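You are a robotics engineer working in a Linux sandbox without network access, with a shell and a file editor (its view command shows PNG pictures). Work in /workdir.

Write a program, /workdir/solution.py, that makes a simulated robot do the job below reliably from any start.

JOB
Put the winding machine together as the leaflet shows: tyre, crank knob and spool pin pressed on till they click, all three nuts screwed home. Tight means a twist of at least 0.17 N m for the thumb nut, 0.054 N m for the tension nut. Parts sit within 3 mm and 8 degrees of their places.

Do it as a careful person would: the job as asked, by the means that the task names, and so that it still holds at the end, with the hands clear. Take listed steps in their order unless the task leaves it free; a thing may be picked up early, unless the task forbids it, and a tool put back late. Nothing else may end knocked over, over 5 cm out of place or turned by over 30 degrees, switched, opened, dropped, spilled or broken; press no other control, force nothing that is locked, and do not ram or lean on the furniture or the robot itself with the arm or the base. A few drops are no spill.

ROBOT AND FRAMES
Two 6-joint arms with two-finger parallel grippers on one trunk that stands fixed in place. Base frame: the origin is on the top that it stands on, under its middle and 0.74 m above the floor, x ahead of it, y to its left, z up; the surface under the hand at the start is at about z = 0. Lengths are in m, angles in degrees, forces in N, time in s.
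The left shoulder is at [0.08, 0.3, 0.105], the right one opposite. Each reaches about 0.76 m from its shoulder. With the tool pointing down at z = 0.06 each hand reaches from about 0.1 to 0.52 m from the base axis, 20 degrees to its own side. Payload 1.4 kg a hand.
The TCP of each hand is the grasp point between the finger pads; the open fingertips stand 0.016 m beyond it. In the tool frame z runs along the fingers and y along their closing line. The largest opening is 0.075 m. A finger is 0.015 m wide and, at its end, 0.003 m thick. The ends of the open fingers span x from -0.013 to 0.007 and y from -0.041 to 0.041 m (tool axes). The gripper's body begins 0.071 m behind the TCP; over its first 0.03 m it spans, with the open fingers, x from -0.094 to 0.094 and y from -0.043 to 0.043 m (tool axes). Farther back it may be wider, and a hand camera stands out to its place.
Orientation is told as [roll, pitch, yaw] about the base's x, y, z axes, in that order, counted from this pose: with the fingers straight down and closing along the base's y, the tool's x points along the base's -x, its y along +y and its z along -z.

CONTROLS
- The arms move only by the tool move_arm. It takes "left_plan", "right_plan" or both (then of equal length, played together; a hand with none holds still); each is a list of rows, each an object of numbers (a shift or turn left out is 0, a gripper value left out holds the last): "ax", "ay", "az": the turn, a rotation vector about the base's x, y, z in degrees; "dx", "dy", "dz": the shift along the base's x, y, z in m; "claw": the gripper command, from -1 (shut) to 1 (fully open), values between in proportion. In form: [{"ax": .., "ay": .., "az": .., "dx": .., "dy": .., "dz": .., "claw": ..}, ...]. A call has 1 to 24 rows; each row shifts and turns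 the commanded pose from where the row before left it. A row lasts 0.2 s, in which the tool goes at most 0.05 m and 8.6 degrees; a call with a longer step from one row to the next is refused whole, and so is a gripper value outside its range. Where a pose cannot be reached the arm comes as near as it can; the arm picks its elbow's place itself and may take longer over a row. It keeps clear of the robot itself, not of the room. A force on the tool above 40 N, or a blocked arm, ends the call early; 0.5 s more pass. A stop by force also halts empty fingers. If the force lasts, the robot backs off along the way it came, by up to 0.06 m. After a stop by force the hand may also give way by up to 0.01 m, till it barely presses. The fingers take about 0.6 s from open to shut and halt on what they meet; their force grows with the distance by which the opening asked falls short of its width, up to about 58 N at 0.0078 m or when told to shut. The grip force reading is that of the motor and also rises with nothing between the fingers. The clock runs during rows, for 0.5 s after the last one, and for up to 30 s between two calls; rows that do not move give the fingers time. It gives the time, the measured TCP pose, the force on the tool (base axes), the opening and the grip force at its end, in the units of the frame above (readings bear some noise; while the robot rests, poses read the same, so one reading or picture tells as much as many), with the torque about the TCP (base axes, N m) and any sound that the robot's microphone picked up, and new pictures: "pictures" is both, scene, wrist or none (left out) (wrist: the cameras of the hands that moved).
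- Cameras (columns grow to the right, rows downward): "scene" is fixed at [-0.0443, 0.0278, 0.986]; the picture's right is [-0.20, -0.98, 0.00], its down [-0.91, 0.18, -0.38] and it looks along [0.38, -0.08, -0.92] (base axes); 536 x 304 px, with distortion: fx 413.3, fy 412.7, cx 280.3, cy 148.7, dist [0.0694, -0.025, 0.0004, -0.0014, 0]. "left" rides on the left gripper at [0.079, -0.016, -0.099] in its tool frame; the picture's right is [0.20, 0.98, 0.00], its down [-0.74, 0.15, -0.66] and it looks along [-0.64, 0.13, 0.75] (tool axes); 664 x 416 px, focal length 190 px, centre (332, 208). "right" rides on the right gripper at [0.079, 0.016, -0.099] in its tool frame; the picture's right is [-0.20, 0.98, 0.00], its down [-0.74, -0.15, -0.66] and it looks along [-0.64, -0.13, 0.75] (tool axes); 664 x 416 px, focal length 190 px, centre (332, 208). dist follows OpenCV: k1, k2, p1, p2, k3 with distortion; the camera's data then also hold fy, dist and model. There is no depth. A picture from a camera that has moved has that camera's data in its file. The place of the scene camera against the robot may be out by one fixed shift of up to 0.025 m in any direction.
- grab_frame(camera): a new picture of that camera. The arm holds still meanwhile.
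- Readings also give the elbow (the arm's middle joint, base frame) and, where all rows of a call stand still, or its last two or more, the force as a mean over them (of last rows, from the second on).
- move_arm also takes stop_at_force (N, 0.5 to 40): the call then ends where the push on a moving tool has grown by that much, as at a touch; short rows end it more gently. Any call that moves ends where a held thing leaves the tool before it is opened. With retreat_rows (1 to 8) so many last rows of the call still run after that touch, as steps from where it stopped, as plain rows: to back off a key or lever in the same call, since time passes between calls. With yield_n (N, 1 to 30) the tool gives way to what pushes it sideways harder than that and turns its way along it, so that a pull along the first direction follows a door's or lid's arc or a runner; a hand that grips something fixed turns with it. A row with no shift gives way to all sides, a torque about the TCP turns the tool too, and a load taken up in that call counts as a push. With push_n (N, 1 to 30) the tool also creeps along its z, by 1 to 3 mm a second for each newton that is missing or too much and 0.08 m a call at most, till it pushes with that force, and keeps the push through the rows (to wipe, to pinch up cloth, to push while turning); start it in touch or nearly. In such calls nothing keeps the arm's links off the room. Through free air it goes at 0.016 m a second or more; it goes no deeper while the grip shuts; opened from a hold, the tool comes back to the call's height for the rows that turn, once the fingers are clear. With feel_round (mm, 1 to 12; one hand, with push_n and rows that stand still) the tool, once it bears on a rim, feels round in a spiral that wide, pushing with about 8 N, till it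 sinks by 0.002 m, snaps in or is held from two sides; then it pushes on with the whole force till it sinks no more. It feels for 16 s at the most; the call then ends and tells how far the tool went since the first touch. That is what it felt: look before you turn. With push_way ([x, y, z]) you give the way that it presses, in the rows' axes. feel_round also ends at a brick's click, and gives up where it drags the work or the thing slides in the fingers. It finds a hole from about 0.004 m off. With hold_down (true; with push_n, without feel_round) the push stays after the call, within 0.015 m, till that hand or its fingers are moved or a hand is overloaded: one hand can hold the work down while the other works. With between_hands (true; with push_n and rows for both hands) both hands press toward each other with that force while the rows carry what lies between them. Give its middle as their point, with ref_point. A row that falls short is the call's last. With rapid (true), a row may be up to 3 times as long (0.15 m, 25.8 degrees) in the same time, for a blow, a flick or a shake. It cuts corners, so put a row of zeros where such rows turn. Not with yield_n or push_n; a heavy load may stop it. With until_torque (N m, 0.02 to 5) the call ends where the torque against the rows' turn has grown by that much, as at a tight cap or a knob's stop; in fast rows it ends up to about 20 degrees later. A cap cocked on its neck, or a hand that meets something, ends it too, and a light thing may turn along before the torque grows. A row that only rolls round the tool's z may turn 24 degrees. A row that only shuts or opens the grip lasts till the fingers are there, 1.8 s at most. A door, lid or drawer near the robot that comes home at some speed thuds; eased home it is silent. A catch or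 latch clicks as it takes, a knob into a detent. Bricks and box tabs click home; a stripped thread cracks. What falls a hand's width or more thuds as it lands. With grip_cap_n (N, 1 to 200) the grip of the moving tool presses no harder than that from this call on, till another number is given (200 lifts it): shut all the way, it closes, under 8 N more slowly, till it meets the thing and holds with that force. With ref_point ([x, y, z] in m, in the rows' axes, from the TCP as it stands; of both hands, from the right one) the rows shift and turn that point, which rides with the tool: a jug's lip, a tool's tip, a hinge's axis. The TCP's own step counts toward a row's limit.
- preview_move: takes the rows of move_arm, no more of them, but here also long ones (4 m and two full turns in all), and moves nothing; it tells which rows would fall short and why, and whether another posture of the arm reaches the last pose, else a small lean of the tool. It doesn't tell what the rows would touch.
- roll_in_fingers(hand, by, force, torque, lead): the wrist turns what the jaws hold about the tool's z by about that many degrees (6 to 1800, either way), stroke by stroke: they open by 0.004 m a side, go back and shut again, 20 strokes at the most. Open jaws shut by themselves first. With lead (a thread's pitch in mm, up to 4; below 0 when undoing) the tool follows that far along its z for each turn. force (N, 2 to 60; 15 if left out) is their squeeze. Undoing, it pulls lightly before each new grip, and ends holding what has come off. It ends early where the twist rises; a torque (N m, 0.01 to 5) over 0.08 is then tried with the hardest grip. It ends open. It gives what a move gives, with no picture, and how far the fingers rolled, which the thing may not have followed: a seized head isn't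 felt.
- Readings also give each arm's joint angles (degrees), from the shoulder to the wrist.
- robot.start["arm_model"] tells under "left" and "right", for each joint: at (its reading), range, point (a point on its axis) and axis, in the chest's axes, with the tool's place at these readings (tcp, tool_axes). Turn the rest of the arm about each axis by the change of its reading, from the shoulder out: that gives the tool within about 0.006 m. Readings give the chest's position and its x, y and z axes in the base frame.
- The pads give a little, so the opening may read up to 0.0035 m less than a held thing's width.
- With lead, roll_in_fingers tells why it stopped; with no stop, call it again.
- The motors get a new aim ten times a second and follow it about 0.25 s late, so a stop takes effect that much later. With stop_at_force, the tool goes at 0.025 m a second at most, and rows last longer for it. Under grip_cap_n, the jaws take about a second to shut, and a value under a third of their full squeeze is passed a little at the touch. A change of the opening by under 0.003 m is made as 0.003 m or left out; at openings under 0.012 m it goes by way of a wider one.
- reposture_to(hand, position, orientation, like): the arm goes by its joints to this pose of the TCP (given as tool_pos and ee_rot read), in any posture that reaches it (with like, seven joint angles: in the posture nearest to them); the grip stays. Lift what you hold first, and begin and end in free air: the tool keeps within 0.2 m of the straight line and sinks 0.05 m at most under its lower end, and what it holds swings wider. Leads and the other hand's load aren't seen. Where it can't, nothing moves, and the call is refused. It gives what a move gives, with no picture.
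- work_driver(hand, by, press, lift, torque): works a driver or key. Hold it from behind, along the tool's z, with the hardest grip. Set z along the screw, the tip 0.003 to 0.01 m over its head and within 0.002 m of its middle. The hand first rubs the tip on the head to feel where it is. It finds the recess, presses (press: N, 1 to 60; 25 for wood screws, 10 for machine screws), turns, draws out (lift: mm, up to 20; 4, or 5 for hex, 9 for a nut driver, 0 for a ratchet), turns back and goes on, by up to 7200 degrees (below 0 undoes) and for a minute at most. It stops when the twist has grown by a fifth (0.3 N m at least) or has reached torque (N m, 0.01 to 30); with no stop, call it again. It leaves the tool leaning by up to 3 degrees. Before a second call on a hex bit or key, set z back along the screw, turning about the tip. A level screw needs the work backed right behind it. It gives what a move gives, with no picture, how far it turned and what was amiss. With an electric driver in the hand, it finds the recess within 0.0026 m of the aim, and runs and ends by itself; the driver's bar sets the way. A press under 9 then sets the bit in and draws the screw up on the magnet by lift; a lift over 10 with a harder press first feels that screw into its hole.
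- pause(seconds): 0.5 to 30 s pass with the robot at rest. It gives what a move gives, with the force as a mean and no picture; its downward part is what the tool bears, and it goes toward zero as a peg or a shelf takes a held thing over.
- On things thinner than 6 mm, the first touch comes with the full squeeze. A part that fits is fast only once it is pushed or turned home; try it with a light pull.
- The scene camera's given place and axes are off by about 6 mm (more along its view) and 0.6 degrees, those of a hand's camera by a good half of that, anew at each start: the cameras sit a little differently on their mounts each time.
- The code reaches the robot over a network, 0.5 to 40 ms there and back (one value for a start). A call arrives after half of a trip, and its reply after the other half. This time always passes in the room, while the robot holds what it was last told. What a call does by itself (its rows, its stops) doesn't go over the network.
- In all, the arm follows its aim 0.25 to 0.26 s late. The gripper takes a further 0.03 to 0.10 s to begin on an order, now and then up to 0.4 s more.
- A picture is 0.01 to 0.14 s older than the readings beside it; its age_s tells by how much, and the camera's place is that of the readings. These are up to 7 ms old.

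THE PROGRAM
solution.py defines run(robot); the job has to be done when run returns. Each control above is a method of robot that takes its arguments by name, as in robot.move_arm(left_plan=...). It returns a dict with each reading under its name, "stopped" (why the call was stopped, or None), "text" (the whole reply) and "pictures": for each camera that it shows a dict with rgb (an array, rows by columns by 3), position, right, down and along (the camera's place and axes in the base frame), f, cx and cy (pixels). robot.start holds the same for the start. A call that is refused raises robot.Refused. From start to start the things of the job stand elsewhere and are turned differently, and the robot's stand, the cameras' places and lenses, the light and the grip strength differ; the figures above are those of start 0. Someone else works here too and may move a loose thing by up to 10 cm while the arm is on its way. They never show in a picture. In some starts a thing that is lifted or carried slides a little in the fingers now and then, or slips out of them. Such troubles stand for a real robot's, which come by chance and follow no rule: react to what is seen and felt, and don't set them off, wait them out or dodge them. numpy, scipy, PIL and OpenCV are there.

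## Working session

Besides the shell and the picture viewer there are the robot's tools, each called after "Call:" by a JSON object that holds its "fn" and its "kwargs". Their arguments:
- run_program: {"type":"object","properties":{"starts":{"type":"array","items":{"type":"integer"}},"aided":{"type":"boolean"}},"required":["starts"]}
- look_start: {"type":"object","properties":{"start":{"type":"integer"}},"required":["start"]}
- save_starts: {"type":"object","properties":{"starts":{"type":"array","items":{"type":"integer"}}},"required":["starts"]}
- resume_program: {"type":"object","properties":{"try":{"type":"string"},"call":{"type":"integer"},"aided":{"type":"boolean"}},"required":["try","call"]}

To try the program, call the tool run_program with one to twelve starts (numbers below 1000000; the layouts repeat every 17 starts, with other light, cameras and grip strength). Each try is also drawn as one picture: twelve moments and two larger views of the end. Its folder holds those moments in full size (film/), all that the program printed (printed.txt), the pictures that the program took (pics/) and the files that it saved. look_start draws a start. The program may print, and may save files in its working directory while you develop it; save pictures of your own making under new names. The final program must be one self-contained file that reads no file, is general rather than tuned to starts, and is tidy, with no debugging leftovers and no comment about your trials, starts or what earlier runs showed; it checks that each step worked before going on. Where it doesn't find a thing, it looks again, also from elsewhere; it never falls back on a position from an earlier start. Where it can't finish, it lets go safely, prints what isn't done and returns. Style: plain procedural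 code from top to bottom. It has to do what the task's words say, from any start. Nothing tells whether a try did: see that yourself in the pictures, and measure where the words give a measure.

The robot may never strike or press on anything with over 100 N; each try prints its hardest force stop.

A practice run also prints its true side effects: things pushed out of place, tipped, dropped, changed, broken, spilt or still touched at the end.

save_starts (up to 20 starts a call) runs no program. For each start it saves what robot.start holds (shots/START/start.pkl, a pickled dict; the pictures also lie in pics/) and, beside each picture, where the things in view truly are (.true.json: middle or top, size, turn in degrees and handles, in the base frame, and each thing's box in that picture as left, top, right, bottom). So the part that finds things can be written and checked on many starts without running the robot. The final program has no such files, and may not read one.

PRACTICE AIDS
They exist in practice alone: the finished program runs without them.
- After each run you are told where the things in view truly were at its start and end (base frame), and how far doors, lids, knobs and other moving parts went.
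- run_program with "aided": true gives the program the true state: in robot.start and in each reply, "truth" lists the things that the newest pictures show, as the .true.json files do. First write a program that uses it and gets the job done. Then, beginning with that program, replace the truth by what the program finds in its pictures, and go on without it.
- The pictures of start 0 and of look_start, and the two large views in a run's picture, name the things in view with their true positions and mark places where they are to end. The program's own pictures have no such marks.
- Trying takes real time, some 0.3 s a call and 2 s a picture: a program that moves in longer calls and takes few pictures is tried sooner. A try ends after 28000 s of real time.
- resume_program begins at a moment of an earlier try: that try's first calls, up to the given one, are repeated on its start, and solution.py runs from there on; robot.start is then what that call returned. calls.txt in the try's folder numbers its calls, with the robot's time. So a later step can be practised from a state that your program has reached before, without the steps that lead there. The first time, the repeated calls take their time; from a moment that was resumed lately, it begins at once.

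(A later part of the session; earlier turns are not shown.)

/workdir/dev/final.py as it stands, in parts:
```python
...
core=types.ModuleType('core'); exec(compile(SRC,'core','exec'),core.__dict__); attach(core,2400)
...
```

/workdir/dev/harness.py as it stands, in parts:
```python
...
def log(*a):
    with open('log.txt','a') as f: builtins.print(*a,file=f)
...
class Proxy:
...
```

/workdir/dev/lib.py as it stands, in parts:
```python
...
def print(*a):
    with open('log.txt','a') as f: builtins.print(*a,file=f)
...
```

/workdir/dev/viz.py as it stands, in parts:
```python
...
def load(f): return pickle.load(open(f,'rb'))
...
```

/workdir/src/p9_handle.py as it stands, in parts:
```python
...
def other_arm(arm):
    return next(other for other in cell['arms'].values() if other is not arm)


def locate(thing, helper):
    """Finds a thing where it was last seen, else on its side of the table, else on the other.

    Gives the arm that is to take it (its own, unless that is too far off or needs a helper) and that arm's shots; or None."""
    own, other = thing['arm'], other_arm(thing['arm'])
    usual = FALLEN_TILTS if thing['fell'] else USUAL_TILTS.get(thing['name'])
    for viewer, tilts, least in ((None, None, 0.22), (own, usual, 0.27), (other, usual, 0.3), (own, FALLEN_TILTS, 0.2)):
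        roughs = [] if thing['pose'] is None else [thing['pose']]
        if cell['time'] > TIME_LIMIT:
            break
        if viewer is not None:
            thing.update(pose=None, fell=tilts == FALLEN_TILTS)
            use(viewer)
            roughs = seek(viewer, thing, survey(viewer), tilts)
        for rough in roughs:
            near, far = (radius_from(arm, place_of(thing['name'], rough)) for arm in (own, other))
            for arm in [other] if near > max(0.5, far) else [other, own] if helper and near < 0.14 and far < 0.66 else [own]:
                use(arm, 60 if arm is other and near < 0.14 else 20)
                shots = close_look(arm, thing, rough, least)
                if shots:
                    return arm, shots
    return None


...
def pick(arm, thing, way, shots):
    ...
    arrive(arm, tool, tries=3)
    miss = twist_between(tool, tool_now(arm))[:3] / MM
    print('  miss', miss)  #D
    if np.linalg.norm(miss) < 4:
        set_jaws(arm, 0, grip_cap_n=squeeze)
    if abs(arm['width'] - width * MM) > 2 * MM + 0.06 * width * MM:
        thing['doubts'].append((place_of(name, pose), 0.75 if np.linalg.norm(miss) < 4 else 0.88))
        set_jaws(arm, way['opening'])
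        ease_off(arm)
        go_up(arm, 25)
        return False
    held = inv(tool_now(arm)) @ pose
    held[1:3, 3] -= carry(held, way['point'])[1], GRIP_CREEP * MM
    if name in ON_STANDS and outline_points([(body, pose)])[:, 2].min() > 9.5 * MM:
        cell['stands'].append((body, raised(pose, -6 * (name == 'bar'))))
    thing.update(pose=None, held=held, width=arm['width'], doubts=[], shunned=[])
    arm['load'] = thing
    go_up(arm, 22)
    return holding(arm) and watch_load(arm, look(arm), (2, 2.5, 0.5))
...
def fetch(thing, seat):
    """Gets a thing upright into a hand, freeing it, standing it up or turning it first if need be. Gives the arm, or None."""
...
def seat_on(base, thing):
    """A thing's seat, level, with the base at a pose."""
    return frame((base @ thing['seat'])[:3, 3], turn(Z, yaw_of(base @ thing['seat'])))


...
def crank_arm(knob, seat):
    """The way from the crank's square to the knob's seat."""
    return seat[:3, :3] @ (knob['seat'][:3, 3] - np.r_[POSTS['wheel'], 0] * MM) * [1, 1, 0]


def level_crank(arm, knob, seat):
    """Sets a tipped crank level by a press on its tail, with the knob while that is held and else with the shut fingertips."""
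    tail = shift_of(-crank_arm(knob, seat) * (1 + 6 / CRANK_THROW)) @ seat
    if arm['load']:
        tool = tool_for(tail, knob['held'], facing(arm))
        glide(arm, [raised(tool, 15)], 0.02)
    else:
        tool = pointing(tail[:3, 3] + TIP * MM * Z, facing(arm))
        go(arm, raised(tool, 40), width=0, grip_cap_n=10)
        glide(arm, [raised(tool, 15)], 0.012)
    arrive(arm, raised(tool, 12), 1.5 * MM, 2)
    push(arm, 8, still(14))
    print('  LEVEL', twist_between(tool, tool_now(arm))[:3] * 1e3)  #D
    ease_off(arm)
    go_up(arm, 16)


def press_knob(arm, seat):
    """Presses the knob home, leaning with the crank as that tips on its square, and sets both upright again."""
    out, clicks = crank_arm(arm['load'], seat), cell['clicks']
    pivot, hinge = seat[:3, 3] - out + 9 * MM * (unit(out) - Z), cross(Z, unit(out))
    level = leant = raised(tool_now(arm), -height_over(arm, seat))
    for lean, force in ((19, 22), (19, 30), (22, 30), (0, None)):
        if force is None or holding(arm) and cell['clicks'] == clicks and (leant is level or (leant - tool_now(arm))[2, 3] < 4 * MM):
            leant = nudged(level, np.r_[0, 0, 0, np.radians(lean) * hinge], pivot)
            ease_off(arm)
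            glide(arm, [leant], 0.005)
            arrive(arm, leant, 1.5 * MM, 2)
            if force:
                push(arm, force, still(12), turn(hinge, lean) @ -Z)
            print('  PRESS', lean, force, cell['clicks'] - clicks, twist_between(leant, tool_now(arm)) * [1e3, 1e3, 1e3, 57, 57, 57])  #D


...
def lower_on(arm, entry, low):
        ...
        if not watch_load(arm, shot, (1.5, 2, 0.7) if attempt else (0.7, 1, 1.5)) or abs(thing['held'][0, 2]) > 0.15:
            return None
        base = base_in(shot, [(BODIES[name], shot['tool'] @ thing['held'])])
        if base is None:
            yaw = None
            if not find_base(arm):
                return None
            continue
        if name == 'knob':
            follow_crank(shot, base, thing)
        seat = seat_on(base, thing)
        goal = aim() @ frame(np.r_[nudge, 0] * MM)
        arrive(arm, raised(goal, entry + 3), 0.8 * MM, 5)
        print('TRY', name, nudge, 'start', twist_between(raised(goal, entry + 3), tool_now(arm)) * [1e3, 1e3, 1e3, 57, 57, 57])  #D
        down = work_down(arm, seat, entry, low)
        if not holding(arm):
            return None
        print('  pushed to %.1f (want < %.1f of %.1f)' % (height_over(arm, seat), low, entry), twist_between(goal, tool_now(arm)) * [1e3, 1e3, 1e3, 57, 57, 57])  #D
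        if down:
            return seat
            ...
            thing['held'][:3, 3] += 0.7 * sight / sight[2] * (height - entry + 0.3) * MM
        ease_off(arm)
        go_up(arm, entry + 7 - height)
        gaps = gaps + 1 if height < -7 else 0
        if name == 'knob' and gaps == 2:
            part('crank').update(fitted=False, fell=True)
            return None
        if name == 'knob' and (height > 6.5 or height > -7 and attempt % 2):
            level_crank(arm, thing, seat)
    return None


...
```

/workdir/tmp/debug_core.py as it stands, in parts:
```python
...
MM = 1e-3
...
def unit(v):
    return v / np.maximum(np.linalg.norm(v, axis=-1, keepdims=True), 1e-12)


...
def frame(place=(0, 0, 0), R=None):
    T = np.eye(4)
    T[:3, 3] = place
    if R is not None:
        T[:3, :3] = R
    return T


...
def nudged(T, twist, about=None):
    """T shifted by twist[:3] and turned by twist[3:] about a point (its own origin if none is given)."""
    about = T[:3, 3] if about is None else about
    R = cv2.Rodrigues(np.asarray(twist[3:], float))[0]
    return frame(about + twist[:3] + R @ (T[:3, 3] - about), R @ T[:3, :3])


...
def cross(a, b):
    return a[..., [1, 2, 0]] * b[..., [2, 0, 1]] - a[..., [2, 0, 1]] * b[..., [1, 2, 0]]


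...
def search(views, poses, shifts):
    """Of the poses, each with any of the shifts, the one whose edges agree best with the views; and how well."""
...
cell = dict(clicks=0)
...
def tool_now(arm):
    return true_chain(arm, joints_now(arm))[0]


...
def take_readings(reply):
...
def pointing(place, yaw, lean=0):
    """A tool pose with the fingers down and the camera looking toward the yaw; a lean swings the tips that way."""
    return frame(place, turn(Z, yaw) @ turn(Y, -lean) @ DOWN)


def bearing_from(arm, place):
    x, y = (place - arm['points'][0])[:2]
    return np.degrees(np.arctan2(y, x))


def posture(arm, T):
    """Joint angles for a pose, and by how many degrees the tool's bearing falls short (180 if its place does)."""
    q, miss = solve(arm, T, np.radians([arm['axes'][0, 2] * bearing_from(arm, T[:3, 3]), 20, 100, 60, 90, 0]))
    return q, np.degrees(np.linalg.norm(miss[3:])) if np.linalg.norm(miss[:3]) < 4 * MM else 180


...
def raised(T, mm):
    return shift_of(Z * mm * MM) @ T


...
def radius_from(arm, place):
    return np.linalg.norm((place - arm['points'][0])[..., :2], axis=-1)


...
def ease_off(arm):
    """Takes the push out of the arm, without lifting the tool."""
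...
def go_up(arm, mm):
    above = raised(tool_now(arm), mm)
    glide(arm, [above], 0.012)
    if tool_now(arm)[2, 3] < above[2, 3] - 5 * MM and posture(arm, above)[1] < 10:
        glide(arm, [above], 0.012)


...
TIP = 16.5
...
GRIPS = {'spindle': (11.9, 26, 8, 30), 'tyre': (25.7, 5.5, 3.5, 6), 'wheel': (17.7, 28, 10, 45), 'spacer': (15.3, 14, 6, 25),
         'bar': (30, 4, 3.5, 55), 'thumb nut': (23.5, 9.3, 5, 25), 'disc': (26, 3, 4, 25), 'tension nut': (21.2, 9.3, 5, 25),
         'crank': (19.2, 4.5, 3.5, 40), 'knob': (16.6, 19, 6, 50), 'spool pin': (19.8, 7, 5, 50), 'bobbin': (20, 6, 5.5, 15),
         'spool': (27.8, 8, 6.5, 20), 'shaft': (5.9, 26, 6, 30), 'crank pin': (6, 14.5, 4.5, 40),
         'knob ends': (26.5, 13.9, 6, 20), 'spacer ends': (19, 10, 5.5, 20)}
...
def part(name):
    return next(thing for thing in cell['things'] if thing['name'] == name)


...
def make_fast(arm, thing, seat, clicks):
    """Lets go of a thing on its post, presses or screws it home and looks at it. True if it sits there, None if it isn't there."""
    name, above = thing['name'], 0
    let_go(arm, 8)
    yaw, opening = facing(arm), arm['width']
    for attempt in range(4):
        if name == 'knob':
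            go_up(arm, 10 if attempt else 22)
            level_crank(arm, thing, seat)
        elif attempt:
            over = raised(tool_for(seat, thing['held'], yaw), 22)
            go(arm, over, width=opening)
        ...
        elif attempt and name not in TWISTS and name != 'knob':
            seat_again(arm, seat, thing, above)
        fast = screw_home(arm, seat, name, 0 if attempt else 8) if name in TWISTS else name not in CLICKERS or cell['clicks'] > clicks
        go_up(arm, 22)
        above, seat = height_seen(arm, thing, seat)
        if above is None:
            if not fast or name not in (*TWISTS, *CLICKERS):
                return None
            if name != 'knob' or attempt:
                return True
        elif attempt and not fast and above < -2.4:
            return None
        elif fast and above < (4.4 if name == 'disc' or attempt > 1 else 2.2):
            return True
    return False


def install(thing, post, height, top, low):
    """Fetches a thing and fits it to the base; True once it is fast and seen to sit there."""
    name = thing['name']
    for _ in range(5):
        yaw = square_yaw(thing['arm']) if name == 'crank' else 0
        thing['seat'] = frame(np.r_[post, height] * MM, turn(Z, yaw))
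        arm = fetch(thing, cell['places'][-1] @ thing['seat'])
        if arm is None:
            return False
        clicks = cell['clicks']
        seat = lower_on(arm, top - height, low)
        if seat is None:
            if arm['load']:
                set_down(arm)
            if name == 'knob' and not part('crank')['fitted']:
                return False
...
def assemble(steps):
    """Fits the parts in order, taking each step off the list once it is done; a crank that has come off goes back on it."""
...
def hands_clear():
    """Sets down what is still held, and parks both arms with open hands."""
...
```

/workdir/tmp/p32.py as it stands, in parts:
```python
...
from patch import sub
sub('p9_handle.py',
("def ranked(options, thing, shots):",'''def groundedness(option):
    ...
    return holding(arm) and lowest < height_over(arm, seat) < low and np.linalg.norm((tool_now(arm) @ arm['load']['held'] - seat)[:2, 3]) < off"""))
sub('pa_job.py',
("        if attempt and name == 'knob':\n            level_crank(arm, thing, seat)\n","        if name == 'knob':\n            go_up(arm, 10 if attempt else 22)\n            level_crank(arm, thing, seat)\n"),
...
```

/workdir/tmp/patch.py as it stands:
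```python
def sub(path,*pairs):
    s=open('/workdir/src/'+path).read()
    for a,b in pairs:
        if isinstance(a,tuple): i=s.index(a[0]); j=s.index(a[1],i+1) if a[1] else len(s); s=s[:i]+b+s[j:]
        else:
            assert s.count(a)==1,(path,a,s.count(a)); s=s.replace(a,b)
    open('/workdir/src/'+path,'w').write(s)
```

```bash
cd /workdir; nproc; grep -H "^END" runs/02[6789]*/log.txt runs/030*/log.txt | cut -c1-110; grep -H "PRESS \(19\|22\|0\) .*\[\|LEVEL\|SEEN knob" runs/029*/log.txt runs/030*/log.txt | cut -c10-130
```

```text
2
runs/026_start11/log.txt:END sim 208 real 347 cpu 51 rss 159
runs/026_start16/log.txt:END sim 185 real 289 cpu 29 rss 159
runs/026_start3/log.txt:END sim 158 real 226 cpu 24 rss 158
runs/026_start6/log.txt:END sim 172 real 261 cpu 29 rss 159
runs/026_start9/log.txt:END sim 178 real 314 cpu 50 rss 160
runs/027_start13/log.txt:END sim 33 real 35 cpu 2 rss 153
runs/028_start36/log.txt:END sim 488 real 715 cpu 66 rss 245
runs/028_start37/log.txt:END sim 630 real 984 cpu 59 rss 245
runs/028_start39/log.txt:END sim 1228 real 1971 cpu 72 rss 244
runs/028_start40/log.txt:END sim 1203 real 1898 cpu 68 rss 247
runs/028_start41/log.txt:END sim 1268 real 1905 cpu 75 rss 247
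runs/028_start42/log.txt:END sim 1204 real 1926 cpu 68 rss 244
runs/028_start44/log.txt:END sim 1371 real 2051 cpu 84 rss 245
runs/028_start46/log.txt:END sim 792 real 1143 cpu 60 rss 245
runs/028_start47/log.txt:END sim 1328 real 1980 cpu 75 rss 261
runs/028_start48/log.txt:END sim 1320 real 1986 cpu 75 rss 244
runs/030_start51/log.txt:END sim 1260 real 1824 cpu 66 rss 246
runs/030_start52/log.txt:END sim 1289 real 1891 cpu 69 rss 260
runs/030_start53/log.txt:END sim 1244 real 1792 cpu 70 rss 244
runs/030_start54/log.txt:END sim 1402 real 2057 cpu 91 rss 261
runs/030_start55/log.txt:END sim 1146 real 1695 cpu 75 rss 244
runs/030_start59/log.txt:END sim 1238 real 2041 cpu 65 rss 246
runs/030_start60/log.txt:END sim 1136 real 1733 cpu 67 rss 246
runs/030_start62/log.txt:END sim 1332 real 1943 cpu 70 rss 242
runs/030_start63/log.txt:END sim 1364 real 2098 cpu 73 rss 242
runs/030_start66/log.txt:END sim 975 real 1452 cpu 61 rss 246
runs/030_start67/log.txt:END sim 1198 real 1838 cpu 66 rss 243
start6/log.txt:  PRESS 19 22 0 [ -3.6   1.9  -8.4 -15.7  -9.3   0.7]
start6/log.txt:  PRESS 19 30 0 [ -7.3   6.9 -10.9 -14.8  -8.8   0.9]
start6/log.txt:  PRESS 22 30 0 [ -8.6   6.9  -9.2 -16.9 -10.1   1.6]
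start6/log.txt:  PRESS 0 None 0 [-0.9  2.9  0.3  0.8  0.3  0.3]
start6/log.txt:  LEVEL [-0.5 -0.   2.7]
start51/log.txt:  PRESS 19 22 1 [ 1.8 -0.2  1.4 -1.3 -1.4 -0.4]
start51/log.txt:  PRESS 0 None 1 [ 1.6 -0.   2.8 -0.3 -0.3  0.1]
start51/log.txt:SEEN knob merit 0.39 [-0.8  0.4 -2.8] true?
start52/log.txt:  PRESS 19 22 1 [ 1.6 -0.1 -0.5 -1.  -1.  -0.5]
start52/log.txt:  PRESS 0 None 1 [ 1.3 -0.2  0.6  0.1  0.  -0.2]
start52/log.txt:SEEN knob merit 0.44 [-0.4  0.4 -2.8] true?
start53/log.txt:  PRESS 19 22 1 [-3.4  4.9  2.1 -4.2 -2.2  0.3]
start53/log.txt:  PRESS 0 None 1 [-1.6  1.3  0.6  0.1  0.1 -0. ]
start53/log.txt:SEEN knob merit 0.45 [0.4 0.  2. ] true?
start54/log.txt:  LEVEL [-0.8  0.1  3.5]
start54/log.txt:  PRESS 19 22 0 [-5.   2.1  1.5 -8.1 -6.5  1.4]
start54/log.txt:  PRESS 19 30 1 [-6.3  2.9 -1.8 -8.2 -7.   1.3]
start54/log.txt:  PRESS 0 None 1 [ 0.4 -1.7 -1.8 -0.1 -0.2 -0. ]
start54/log.txt:SEEN knob merit 0.55 [-0.8 -0.8  1.2] true?
start55/log.txt:  PRESS 19 22 1 [ 1.6  0.5 -0.2 -0.9 -0.5 -0.6]
start55/log.txt:  PRESS 0 None 1 [ 1.2  0.8  0.   0.3 -0.1 -0.2]
start55/log.txt:SEEN knob merit 0.43 [-0.8 -0.8 -0.4] true?
start59/log.txt:  LEVEL [ 0.5 -0.   4.2]
start59/log.txt:  LEVEL [-1.1  0.8  5.4]
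start59/log.txt:  LEVEL [  4.1 -14.3   0.1]
start59/log.txt:  PRESS 19 22 1 [-0.9  0.1 -3.8 -9.4 -4.   0.1]
start59/log.txt:  PRESS 0 None 1 [ 0.6 -3.3 -2.6 -0.7 -0.4 -0.1]
start59/log.txt:SEEN knob merit 0.32 [-0.8 -0.8 -2.8] true?
start60/log.txt:  PRESS 19 22 1 [ 1.7  0.2 -1.3 -0.5 -0.6 -0.7]
start60/log.txt:  PRESS 0 None 1 [ 0.8 -0.   0.2 -0.1 -0.4  0.7]
start60/log.txt:SEEN knob merit 0.37 [-0.8 -0.8 -2.8] true?
start62/log.txt:  LEVEL [-1.2 -0.   2.5]
start62/log.txt:  PRESS 19 22 1 [-4.5  0.9  1.3 -3.8 -3.   1.1]
start62/log.txt:  PRESS 0 None 1 [-1.4 -0.9  1.1 -0.2 -0.1 -0.1]
start62/log.txt:SEEN knob merit 0.44 [-0.4  0.8  2.8] true?
start62/log.txt:  LEVEL [ 0.3 -0.2 -3.3]
start62/log.txt:SEEN knob merit 0.44 [-0.8  0.8  1.6] true?
start63/log.txt:  PRESS 19 22 1 [-3.8  3.3 -1.2 -2.9 -1.2  0. ]
start63/log.txt:  PRESS 0 None 1 [-0.9  1.  -0.6  0.1  0.1 -0. ]
start63/log.txt:SEEN knob merit 0.50 [ 0.8  0.8 -1.2] true?
start67/log.txt:  PRESS 19 22 0 [ -5.1   3.1   0.3 -15.3  -9.3   1.2]
start67/log.txt:  PRESS 19 30 1 [ -6.2   4.1  -2.7 -16.2 -10.2   1.1]
start67/log.txt:  PRESS 0 None 1 [ 1.3 -3.1 -5.6 -0.3 -0.4 -0.1]
start67/log.txt:SEEN knob merit 0.36 [ 0.4  0.8 10.8] true?
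start67/log.txt:  LEVEL [ 0.3 -1.2 -2.6]
start67/log.txt:SEEN knob merit 0.00 [-0.8 -0.8 -2.8] true?
start67/log.txt:SEEN knob merit 0.48 [0.8 0.8 1.2] true?
```

```bash
cd /workdir && awk '/===== knob sim 1034/,0' runs/031_start59/log.txt | awk '/first push/,0' | grep -v 'shot\|base found' | cut -c1-210 | head -48; ls runs/031_start59/sh | tail -8
```

```text
  first push to 1.0
  #177 t1064.2 l  n1 d[0.  0.2 4.8] -> p[185.7 -53.6  98.8] F[ 1 -1  3] T[0.07, 0.02, 0.01] w15.2 g51  
  #178 t1064.9 l  n1 d[0.  0.1 2.1] -> p[185.6 -53.4  99. ] F[-1  2  0] T[0.04, 0.0, -0.01] w15.2 g51  
  #179 t1066.0 l  n3 d[  2.   -9.7 -13.5] -> p[186.5 -62.1  90.1] F[-8 27 -4] T[-1.84, -0.61, -0.01] w15.2 g51  
  #180 t1066.7 l  n1 d[ 0.1 -1.4 -5. ] -> p[188.9 -70.3  89.6] F[-4 12  3] T[-1.39, -0.41, 0.02] w15.2 g51  
  #181 t1067.4 l  n1 d[-2.3  6.7 -4.5] -> p[189.2 -70.1  89.5] F[-4 13  1] T[-1.18, -0.38, 0.03] w15.2 g50  left hand out of reach, approached as far as the arm can: row 1 (row 1: joint 4 at its end (1 is at th
  #182 t1070.3 l  n12 d[0. 0. 0.] {'push_n': 22, 'push_way': [-0.08548203078619475, 0.2663390406050388, -0.9600814225169945]}-> p[188.  -67.3  86.6] F[ 2 -4 19] T[0.36, 0.25, 0.03] w15.2 g50  heard: snap
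  PRESS 19 22 1 [  1.2  -2.6  -1.3 -12.7  -5.3  -0.4]
  #183 t1071.3 l  n2 d[ 0.1  0.7 15.3] -> p[187.  -66.3  87.7] F[-1  3 11] T[0.15, 0.1, -0.05] w15.2 g51  
  #184 t1072.0 l  n1 d[0.  0.4 8.5] -> p[188.  -65.6  87.7] F[-1  4  7] T[0.05, 0.09, 0.03] w15.2 g51  
  #185 t1072.7 l  n1 d[0.  0.3 5.8] -> p[188.  -65.   87.8] F[-1  2  5] T[0.05, 0.07, -0.02] w15.2 g51  
  #186 t1073.5 l  n1 d[0.  0.2 4. ] -> p[187.5 -65.1  87.7] F[-2  2  4] T[0.03, 0.05, -0.06] w15.2 g51  
  #187 t1074.6 l  n3 d[-2.6 11.   9.3] -> p[187.9 -61.3  95.1] F[ 1 -8  7] T[0.21, 0.02, 0.05] w15.2 g51  
  #188 t1075.3 l  n1 d[-2.6  7.3  2.2] -> p[187.  -59.2  96.8] F[ 1 -7  7] T[0.14, 0.03, 0.01] w15.2 g51  
  #189 t1076.1 l  n1 d[-1.7  5.2  0.5] -> p[186.9 -57.7  96.6] F[-2  0  2] T[0.06, -0.04, 0.09] w15.2 g52  
  PRESS 0 None 1 [ 1.7 -3.5 -1.2 -1.2 -0.1  0. ]
  pushed to -1.2 (want < 4.0 of 10.0) [ 2.1 -2.  -1.2 -1.2 -0.3  0.1]
  #190 t1077.0 l  n1 d[0. 0. 0.] c23 -> p[178.1 -33.2  93.7] F[-1  2  2] T[-0.1, 0.01, 0.03] w23.2 g0  
  #191 t1078.0 l  n2 d[ 0.1  1.  22. ] -> p[177.1 -25.6 110.8] F[-2  5 -3] T[-0.12, -0.03, 0.03] w23.2 g0  
  #192 t1079.3 l  n4 d[-2.9  4.1 14.9] c0 {'grip_cap_n': 10}-> p[174.3 -22.  123.1] F[ 1  2 -1] T[0.0, 0.0, 0.0] w0.0 g22  
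  #193 t1080.2 l  n2 d[ -0.2  -0.7 -22.2] -> p[174.4 -22.9 100.4] F[ 1 -2  2] T[0.03, -0.05, -0.02] w0.0 g23  
  #194 t1080.9 l  n1 d[-0.3  0.1 -2.5] -> p[174.2 -22.5  97.9] F[ 1 -1  1] T[0.01, -0.01, -0.05] w0.0 g23  
  #195 t1084.2 l  n14 d[0. 0. 0.] {'push_n': 8, 'push_way': [-0.003668369539484913, -0.04618487527272849, -0.9989261736289445]}-> p[172.9 -19.3  91.2] F[ 0 -2  8] T[0.15, 0.02, 0.0] w0.0 g23  
  LEVEL [-1.3  3.9  5.3]
  #196 t1085.0 l  n1 d[0.  0.3 6. ] -> p[173.  -19.3  91.6] F[ 1 -1  4] T[0.11, 0.0, 0.0] w0.0 g23  
  #197 t1085.7 l  n1 d[0.  0.2 3.5] -> p[173.4 -19.3  91.7] F[-1  2  2] T[0.03, -0.01, 0.02] w0.0 g22  
  #198 t1086.8 l  n2 d[ 0.1  0.7 16. ] -> p[173.8 -21.9 104.1] F[-2  6 -3] T[-0.07, -0.01, -0.05] w0.0 g23  
  #199 t1087.7 l  n2 d[ 0.1  1.  22. ] -> p[174.5 -20.8 125.8] F[-1  0 -1] T[-0.02, -0.02, -0.02] w0.0 g22  
SEEN knob merit 0.40 [0.  0.8 4.8] true?
  #201 t1088.6 l  n1 d[ 0.   0.5 10. ] -> p[174.5 -20.7 136.1] F[ 0  2 -2] T[-0.03, -0.04, -0.04] w0.0 g22  
  #202 t1089.8 l  n3 d[ -0.4  -0.4 -11.2] c0 {'grip_cap_n': 10}-> p[173.7 -21.1 127.2] F[0 0 0] T[0.02, 0.01, -0.01] w0.0 g23  
  #203 t1090.9 l  n3 d[  0.2  -1.3 -28.6] -> p[173.9 -22.5  98.9] F[-2  2 -1] T[0.01, -0.03, 0.07] w0.0 g23  
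  #204 t1091.6 l  n1 d[-0.1 -0.  -3.3] -> p[173.8 -22.3  96.2] F[0 0 1] T[0.0, 0.02, -0.03] w0.0 g22  
  #205 t1094.9 l  n14 d[0. 0. 0.] {'push_n': 8, 'push_way': [-0.0036588040833395855, -0.04615477646833694, -0.9989275998598885]}-> p[172.3 -19.3  90.8] F[ 1 -2  9] T[0.12, 0.03, -0.01] w0.0 g23  
  LEVEL [-1.5  3.5  6.6]
  #206 t1095.6 l  n1 d[0.  0.3 7.4] -> p[172.4 -19.3  91.3] F[-1  2  2] T[0.04, 0.04, -0.02] w0.0 g23  
  #207 t1096.6 l  n2 d[ 0.1  0.7 16. ] -> p[174.8 -21.5 102.1] F[-1  3 -2] T[-0.07, -0.02, 0.06] w0.0 g22  
  #208 t1097.3 l  n1 d[-1.9  3.1  5.8] -> p[172.8 -18.4 104.7] F[-3  2  0] T[-0.01, -0.08, 0.05] w0.0 g23  
  #209 t1098.2 l  n2 d[ 0.1  1.  22. ] -> p[172.2 -17.2 125.7] F[ 0  1 -2] T[0.0, -0.04, 0.01] w0.0 g23  
SEEN knob merit 0.41 [0.8 0.4 2.4] true?
  #211 t1099.2 l  n1 d[ 0.   0.5 10. ] -> p[172.  -17.1 136.4] F[-1  6 -4] T[-0.07, -0.01, -0.02] w0.0 g23  
  #212 t1099.9 l  n1 d[  1.2  -3.9 -11.7] c0 {'grip_cap_n': 10}-> p[174.1 -20.5 125.3] F[-2  4 -2] T[0.06, -0.03, 0.05] w0.0 g23  
  #213 t1101.2 l  n3 d[ -0.7  -1.6 -26.4] -> p[173.9 -23.1 100.3] F[ 1 -6  2] T[0.09, -0.02, 0.09] w0.0 g23  
  #214 t1102.0 l  n1 d[-0.8  0.8 -4.2] -> p[172.6 -22.7  95.2] F[ 1 -1  1] T[0.04, 0.0, 0.01] w0.0 g23  
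  #215 t1105.3 l  n14 d[0. 0. 0.] {'push_n': 8, 'push_way': [-0.00376776099937878, -0.046148574585048285, -0.9989274813723066]}-> p[171.  -18.1  90.8] F[ 0 -1  9] T[0.1, -0.01, 0.03] w0.0 g23  
  LEVEL [-1.9  4.5  6.6]
  #216 t1106.0 l  n1 d[0.  0.3 6.9] -> p[170.8 -18.3  91.3] F[0 2 5] T[0.03, 0.01, 0.03] w0.0 g23  
  #217 t1106.7 l  n1 d[0.  0.2 3.9] -> p[171.4 -18.4  91.4] F[-1  4  2] T[0.05, 0.05, 0.04] w0.0 g23  
044.pkl
044.png
045.pkl
045.png
046.pkl
046.png
047.pkl
047.png
```

View /workdir/runs/031_start59/film.png

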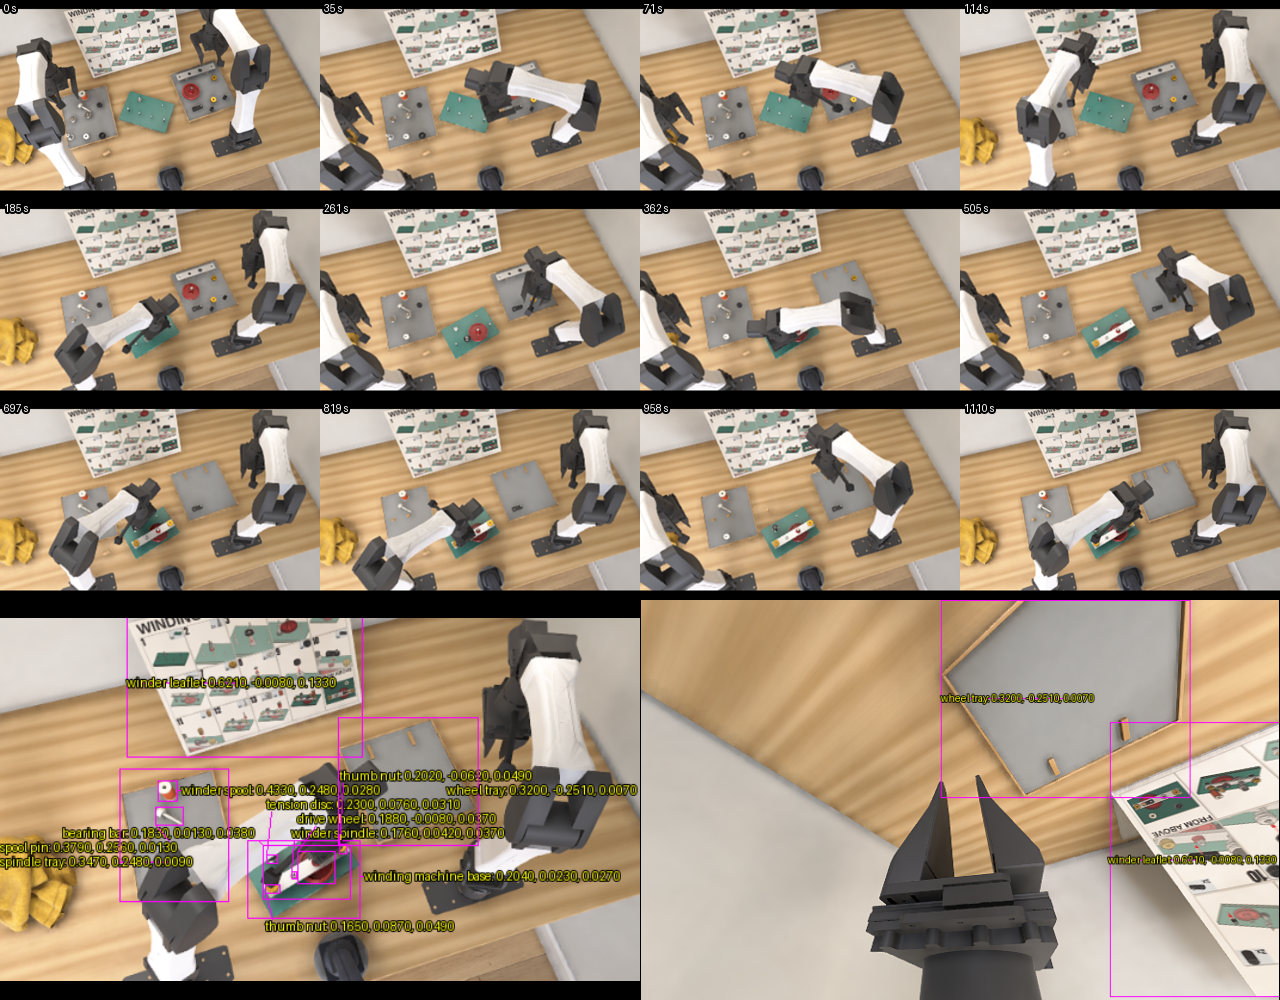

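```bash
cd /workdir; grep -n "^def reachable" -A16 src/*.py | cut -d- -f3- ; grep -n "^def plan_yaw" -A24 src/*.py | cut -d- -f3-; grep -n "^def plan_rest" -A30 src/*.py | cut -d- -f3-;  grep -n "^def free_spots" -A16 src/*.py | cut -d- -f3-; grep -n "^def tool_for" -A8 src/*.py | cut -d- -f3-; grep -n "^def joints_for\|^def solve\|^def posture" -A22 src/*.py | cut -d- -f3-; grep -n "^GRIPS" -A6 src/*.py | cut -c1-220
```

```text
src/p5_move.py:108:def reachable(arm, T, rise=0):
    """Whether the arm gets to a pose and some way (mm) above it, and keeps clear of the robot there."""
    bearing = bearing_from(arm, T[:3, 3])
    (q, short), (above, more) = posture(arm, T), posture(arm, raised(T, rise))
    if short > 1.5 or more > 7 or not wrist_is_free(arm, q):
        return False
    easy = posture(arm, pointing(polar(arm, np.clip(arm['side'] * bearing, -60, 60), 0.3, 0.1), bearing))[0]
    poses = [chain(arm, angles)[0] for angles in (joints_now(arm), easy, above, q)]
    reply = cell['robot'].preview_move(**{arm['hand'] + '_plan': [row_between(*pair) for pair in zip(poses, poses[1:])]})
    return not re.search('[23]', str(reply.get(arm['hand'] + ' hand would fall short', '')).split('(')[0])


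def raised(T, mm):
    return shift_of(Z * mm * MM) @ T


def polar(arm, bearing, radius, height):

    """The yaw at which the hand has most room at a seat, and sees it best; None if the seat is out of reach."""
    cloud, ahead = clutter(seat[:3, 3], thing), bearing_from(arm, seat[:3, 3])
    wide = cloud[np.linalg.norm((cloud - seat[:3, 3])[:, :2], axis=1) > arm['width'] / 2 + 2 * MM]
    others = solids(thing)
    worth = []
    for roll in rolls:
        tool = tool_for(seat, thing['held'], ahead + roll)
        eye, top = (raised(tool, lift) @ camera_on_tool(arm))[:3, 3], raised(seat, lift - 5)[:3, 3] + 12 * MM * unit(tool[:3, 0])
        screened = any(hidden(body, carry(inv(T), top[None]), carry(inv(T), eye))[0] for body, T in others)
        worth.append((min(clearance(wide, tool, arm['width'], arm['width'] + 10 * MM), 8) - abs(roll) / 60 - 3 * screened, ahead + roll))
    for _, yaw in sorted(worth, reverse=True):
        tool = tool_for(seat, thing['held'], yaw)
        if posture(arm, raised(tool, lift))[1] < 3 and reachable(arm, tool):
            return yaw
    return None
src/p8_plan.py:178:def plan_rest(arm, thing):
    """The tool's pose for setting the load down: upright if the hand can lean so far, else lying so that it can next time."""
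    name, width = thing['name'], arm['width']
    lying, spots = LYING_TILTS.get(name, 90), free_spots(arm, thing['arm'])
    for tilts in ((0, 4, -4, 8, -8, 12, -12), (lying, -lying)):
        best, most = None, -np.inf
        for spot in spots:
            cloud = clutter(spot)
            for merit, pose in rests_on(arm, thing, spot, tilts):
                points, tool = outline_points([(BODIES[name], pose)]), pose @ inv(thing['held'])
                if merit <= most or tool[2, 2] > -0.6 or not in_bounds(raised(tool, 1.5), width + 12 * MM):
                    continue
                apart = np.linalg.norm(points[::8, None, :2] - cloud[::3, :2], axis=2).min(initial=1) / MM
                room = min(6, clearance(cloud, tool, width, width + 14 * MM), apart - 6)
                merit += room - 6
                if room < 1 or merit <= most or not reachable(arm, tool, 25):
                    continue
                if tilt_of(pose) > 45:
                    way = plan_grasp(thing['arm'], dict(thing, pose=pose), None, -0.9)
                    merit -= 5 if way is None else max(0, abs(way['lean']) + 45 - lying) / 6
                    print('  ahead', spot * 1e3, pose[:3, 2], merit, way and (way['lean'], way['room']))  #D
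                if merit > most:
                    best, most = tool, merit
            if most > 4.4:
                break
        if best is not None:
            return best
    return None


def tool_for(seat, held, yaw):
src/p8_plan.py:151:def free_spots(arm, owner):
    """Places within easy reach of a part's own arm with room round them, the best for the arm that holds it first."""
    rims = outline_points(cell['trays'])
    spots = np.array([polar(owner, bearing, radius, 0) for bearing in range(-60, 31, 3) for radius in np.arange(0.23, 0.38, 0.015)])
    spots = spots[(spots[:, 1] < rims[:, 1].max()) & (spots[:, 1] > rims[:, 1].min()) & (floor_at(spots) < DECK * MM)]
    spots[:, 2] = floor_at(spots)
    points = outline_points(solids())[::2, :2]
    room = np.array([np.linalg.norm(points - spot[:2], axis=1).min() for spot in spots])
    worth = np.minimum(room, 0.05) - 0.04 * np.linalg.norm(spots - tool_now(arm)[:3, 3], axis=1) - 0.1 * abs(radius_from(owner, spots) - 0.28)
    worth -= 0.3 * np.maximum(radius_from(arm, spots) - 0.45, 0)
    chosen = []
    for spot in spots[np.argsort(-worth)][:120]:
        chosen += [spot] * all(np.linalg.norm(spot - other) > 0.03 for other in chosen)
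    return chosen[:5]


def rests_on(arm, thing, spot, tilts):
src/p8_plan.py:208:def tool_for(seat, held, yaw):
    """The tool's pose that puts a round load upright on a seat, the camera looking toward the yaw."""
    load = pointing((0, 0, 0), yaw) @ held
    return frame(seat[:3, 3], levelled(load)[:3, :3]) @ inv(held)


def plan_yaw(arm, thing, seat, lift, rolls=range(-90, 91, 10)):
    """The yaw at which the hand has most room at a seat, and sees it best; None if the seat is out of reach."""
    cloud, ahead = clutter(seat[:3, 3], thing), bearing_from(arm, seat[:3, 3])
src/p4_arm.py:57:def solve(arm, T, q, model=true_chain):
    """Joint angles within their limits that put the tool at T, its place before its bearing; and what is left over."""
    weight = np.array([1, 1, 1, 0.03, 0.03, 0.03])
    low, high = arm['limits'].T
    for _ in range(30):
        pose, points, axes = model(arm, q)
        miss, rates = twist_between(pose, T), screws(points, axes, pose[:3, 3]) * weight[:, None]
        free = np.ones(6, bool)
        for _ in range(2):
            step = np.linalg.solve((rates * free).T @ (rates * free) + 1e-7 * np.eye(6), (rates * free).T @ (miss * weight))
            free &= ~((q <= low) & (step < 0) | (q >= high) & (step > 0))
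        if abs(step).max() < 1e-4:
            break
        q = np.clip(q + step * min(1, 0.5 / abs(step).max()), low, high)
    return q, miss


def take_readings(reply):
    cell['time'] = reply['time']
    cell['clicks'] += bool(re.search('heard:.*(snap|click)', reply['text']))
    for hand, arm in cell['arms'].items():
        rough = np.radians(reply[hand + '_joint angles'])[JOINTS]
        pose, points, axes = chain(arm, rough)

src/p5_move.py:16:def posture(arm, T):
    """Joint angles for a pose, and by how many degrees the tool's bearing falls short (180 if its place does)."""
    q, miss = solve(arm, T, np.radians([arm['axes'][0, 2] * bearing_from(arm, T[:3, 3]), 20, 100, 60, 90, 0]))
    return q, np.degrees(np.linalg.norm(miss[3:])) if np.linalg.norm(miss[:3]) < 4 * MM else 180


def claw(width):
    return float(np.clip(width / 0.0375 - 1, -1, 1))


def send(arm, rows, **options):
    """Plays rows, and keeps track of the pose that they command."""
    for k in range(0, len(rows), 24):
        reply = take_readings(cell['robot'].move_arm(**{arm['hand'] + '_plan': rows[k:k + 24]}, **options))
        short = re.search(r'as far as the arm can: row (\d+)', reply['text'])
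        for row in rows[k:k + (int(short[1]) if short else 24)]:
            step = [row.get(key, 0) for key in ROW_KEYS]
            arm['aim'] = nudged(arm['aim'], np.r_[step[:3], np.radians(step[3:])])
        if reply['stopped'] or 'now the measured one' in reply['text']:
            arm['aim'] = arm['reading']
        if reply['stopped'] or short:
            break
    return reply
src/p8_plan.py:3:GRIPS = {'spindle': (11.9, 26, 8, 30), 'tyre': (25.7, 5.5, 3.5, 6), 'wheel': (17.7, 28, 10, 45), 'spacer': (15.3, 14, 6, 25),
src/p8_plan.py-4-         'bar': (30, 4, 3.5, 55), 'thumb nut': (23.5, 9.3, 5, 25), 'disc': (26, 3, 4, 25), 'tension nut': (21.2, 9.3, 5, 25),
src/p8_plan.py-5-         'crank': (19.2, 4.5, 3.5, 40), 'knob': (16.6, 19, 6, 50), 'spool pin': (19.8, 7, 5, 50), 'bobbin': (20, 6, 5.5, 15),
src/p8_plan.py-6-         'spool': (27.8, 8, 6.5, 20), 'shaft': (5.9, 26, 6, 30), 'crank pin': (6, 14.5, 4.5, 40),
src/p8_plan.py-7-         'knob ends': (26.5, 13.9, 6, 20), 'spacer ends': (19, 10, 5.5, 20)}
src/p8_plan.py-8-# How much higher (mm) a part comes to sit in the fingers than the pictures before the grasp suggest.
src/p8_plan.py-9-GRIP_CREEP = 1.1
```

```bash
cd /workdir && cp -r src tmp/src_031 && cat > tmp/p33.py <<'EOF'
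import sys; sys.path.insert(0,'tmp')
from patch import sub
sub('p9_handle.py',
("            for arm in [other] if near > max(0.5, far) else [other, own] if helper and near < 0.14 and far < 0.66 else [own]:",
 "            beyond = near > max(0.5, far) or near > max(0.42, far + 0.1)\n            for arm in [other] if beyond else [other, own] if helper and near < 0.14 and far < 0.66 else [own]:"),
('''with the knob while that is held and else with the shut fingertips."""''','''with the knob while that is held and else with the shut fingertips.

    True if the tail went down."""'''),
("""    ease_off(arm)
    go_up(arm, 16)
""","""    down = (tool_now(arm) - tool)[2, 3] < 4.8 * MM
    ease_off(arm)
    go_up(arm, 16)
    return down


def tipped_with_crank(knob, seat, T, lean):
    \"\"\"Where a pose gets to as it goes along with the crank, which tips by some degrees on its square.\"\"\"
    out = crank_arm(knob, seat)
    return nudged(T, np.r_[0, 0, 0, np.radians(lean) * cross(Z, unit(out))], seat[:3, 3] - out + 9 * MM * (unit(out) - Z))


def arm_for_knob(knob):
    \"\"\"The arm that is to press the knob on: its own, unless only the other can lean with the crank.\"\"\"
    seat, own, other = seat_on(cell['places'][-1], knob), knob['arm'], other_arm(knob['arm'])
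    place = seat[:3, 3] + (GRIPS['knob'][1] - GRIPS['knob'][2] + TIP) * MM * Z

    def shortfall(arm):
        level = pointing(place, bearing_from(arm, place))
        return max(posture(arm, T)[1] for T in (raised(level, 13), tipped_with_crank(knob, seat, level, 19)))

    print('KNOB ARM', own['hand'], shortfall(own), shortfall(other))  #D
    return other if shortfall(own) > 6 and shortfall(other) < 1.5 else own
"""),
("""    out, clicks = crank_arm(arm['load'], seat), cell['clicks']
    pivot, hinge = seat[:3, 3] - out + 9 * MM * (unit(out) - Z), cross(Z, unit(out))
""","""    knob, clicks = arm['load'], cell['clicks']
    hinge = cross(Z, unit(crank_arm(knob, seat)))
"""),
("            leant = nudged(level, np.r_[0, 0, 0, np.radians(lean) * hinge], pivot)","            leant = tipped_with_crank(knob, seat, level, lean)"))
sub('pa_job.py',
("    name, above = thing['name'], 0\n","    name, above, level = thing['name'], 0, True\n"),
("            level_crank(arm, thing, seat)\n","            level = level_crank(arm, thing, seat)\n"),
("            if name != 'knob' or attempt:\n","            if name != 'knob' or attempt and level:\n"),
("        elif fast and above <","        elif fast and level and above <"),
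("        arm = fetch(thing, cell['places'][-1] @ thing['seat'])\n","        if name == 'knob':\n            thing['arm'] = arm_for_knob(thing)\n        arm = fetch(thing, cell['places'][-1] @ thing['seat'])\n"))
EOF
python tmp/p33.py && python dev/final.py debug && cat > tmp/t33.py <<'EOF'
import sys,glob,pickle,re,numpy as np
sys.path.insert(0,'/workdir/tmp')
import debug_core as c
for d in sorted(glob.glob('/workdir/runs/030_start*')+glob.glob('/workdir/runs/028_start4[0-8]')):
    for f in sorted(glob.glob(d+'/before*.pkl'),key=lambda s:int(re.search(r'before(\d+)',s)[1]))[12:13]:
        c.cell.update(pickle.load(open(f,'rb')))
        k=c.part('knob'); k['seat']=c.frame(np.r_[c.KNOB_POST,58.6]*c.MM)
        print(d[-11:],end=' '); a=c.arm_for_knob(k)
        if k['pose'] is not None: print('      ',a['hand'],[round(float(c.radius_from(x,k['pose'][:3,3])),2) for x in c.cell['arms'].values()])
EOF
python tmp/t33.py; cat >> solution.py <<'EOF'
def run(robot):
    robot=Proxy(robot)
    old=[t for t in pickle.load(open('/workdir/runs/030_start59/before562.pkl','rb'))['things'] if t['name']=='crank'][0]
    core.cell.update(pickle.load(open('/workdir/runs/030_start59/before589.pkl','rb')),robot=robot)
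    core.take_readings(robot.start)
    core.part('crank').update(fitted=False,pose=old['pose'])
    steps=[s for s in core.STEPS if s[0] in('crank','knob')]
    core.TIME_LIMIT=1300
    try: core.assemble(steps); core.hands_clear(); log('END',steps,core.clock())
    except Exception: log(traceback.format_exc())
EOF
python -c "
import pickle;print([t['pose'][:3,3] for t in pickle.load(open('/workdir/runs/030_start59/before562.pkl','rb'))['things'] if t['name']=='crank'])"
```

```text
028_start40 KNOB ARM left 11.456276159000067 4.528689567138195e-05
       right [0.09, 0.64]
028_start41 KNOB ARM left 1.2860550073972136e-05 1.5800197677895365e-05
       left [0.21, 0.53]
028_start42 KNOB ARM left 7.995434603824474 2.3575974680796712e-05
       right [0.14, 0.51]
028_start44 KNOB ARM left 3.278151061375722 0.0003378189545550726
       left [0.28, 0.76]
028_start47 KNOB ARM left 5.693716499734815e-06 7.621972952590741e-05
       left [0.18, 0.56]
028_start48 KNOB ARM left 13.337474134903681 1.1503364197640919e-05
       right [0.21, 0.41]
030_start51 KNOB ARM left 6.812597232881768e-06 7.469466929034146e-05
       left [0.11, 0.55]
030_start52 KNOB ARM left 8.828758081334385e-06 3.5359510660853676e-05
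       left [0.24, 0.65]
030_start53 KNOB ARM left 4.64127927597393 2.679576490036806e-05
       left [0.16, 0.66]
030_start54 KNOB ARM left 6.719481817433083 0.0001503607564182482
       right [0.21, 0.64]
030_start55 KNOB ARM left 1.8608714358264327e-05 3.4908835053285856e-05
       left [0.24, 0.66]
030_start59 KNOB ARM left 6.59095335909424 2.3296838848596778e-05
       right [0.14, 0.51]
030_start60 KNOB ARM left 6.042816811976535e-06 0.0002468371066150113
       left [0.09, 0.61]
030_start62 KNOB ARM left 4.999248217724718 6.561081711371079
       left [0.26, 0.61]
030_start63 KNOB ARM left 0.9018771343615586 3.2671534050471265e-05
       left [0.1, 0.64]
030_start67 KNOB ARM left 13.999196073420318 2.9011519779128698e-05
       right [0.25, 0.54]
[array([ 0.24058127, -0.17623366,  0.0066318 ])]
```

```bash
cd /workdir && sed -i 's/shortfall(own) > 6 and/shortfall(own) > 5 and/' src/p9_handle.py solution.py && grep -c "shortfall(own) > 5" src/p9_handle.py solution.py
```

```text
src/p9_handle.py:1
solution.py:1
```

Call:
{"fn": "resume_program", "kwargs": {"try": "030_start59", "call": 589, "aided": false}}

```text
start 59: the program ran to its end; ended at 1048 s after 205 calls; force stops 0; side effects: none; picture: runs/032_start59/film.png
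truly, at the start (base frame, m): winding machine base middle [0.291, 0.011, 0.027], turned -124.0 degrees; winder spindle middle [0.277, 0.334, 0.029], turned -25.0 degrees; drive wheel middle [0.322, -0.196, 0.029], turned -87.0 degrees; spacer middle [0.252, -0.325, 0.016], turned -175.0 degrees; spacer middle [0.219, -0.253, 0.016], turned -96.0 degrees; bearing bar middle [0.405, -0.247, 0.017], turned -87.0 degrees; crank arm middle [0.242, -0.197, 0.016], turned -87.0 degrees; steel bobbin middle [0.26, 0.273, 0.012], turned 96.0 degrees; tension disc middle [0.347, 0.312, 0.016], turned -90.0 degrees; tension disc middle [0.347, 0.25, 0.016], turned -90.0 degrees; winder spool middle [0.433, 0.249, 0.028], turned -134.0 degrees; rubber tyre middle [0.245, 0.212, 0.011], turned -176.0 degrees; thumb nut middle [0.256, -0.274, 0.013], turned -87.0 degrees; thumb nut middle [0.352, -0.314, 0.013], turned -169.0 degrees; crank knob middle [0.173, 0.21, 0.008], turned -160.0 degrees; tension nut middle [0.377, 0.196, 0.013], turned 171.0 degrees
truly, at the end (base frame, m): winding machine base middle [0.204, 0.023, 0.027], turned -76.0 degrees; winder spindle middle [0.176, 0.042, 0.037], turned -101.0 degrees; drive wheel middle [0.188, -0.007, 0.037], turned -73.0 degrees; spacer middle [0.165, 0.087, 0.024], turned -38.0 degrees; bearing bar middle [0.183, 0.013, 0.038], turned -76.0 degrees; crank arm middle [0.192, -0.02, 0.059], turned -73.0 degrees; steel bobbin middle [0.26, 0.272, 0.012], turned 96.0 degrees; tension disc middle [0.23, 0.076, 0.031], turned -144.0 degrees; tension disc middle [0.23, 0.075, 0.025], turned -100.0 degrees; winder spool middle [0.433, 0.248, 0.028], turned -134.0 degrees; thumb nut middle [0.202, -0.062, 0.049], turned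 -71.0 degrees; thumb nut middle [0.165, 0.087, 0.049], turned -116.0 degrees; crank knob middle [0.197, -0.036, 0.071], turned -91.0 degrees; tension nut middle [0.23, 0.076, 0.042], turned 133.0 degrees; spool pin middle [0.379, 0.256, 0.013], turned 166.0 degrees; spindle tray middle [0.347, 0.248, 0.009], turned -90.0 degrees
```

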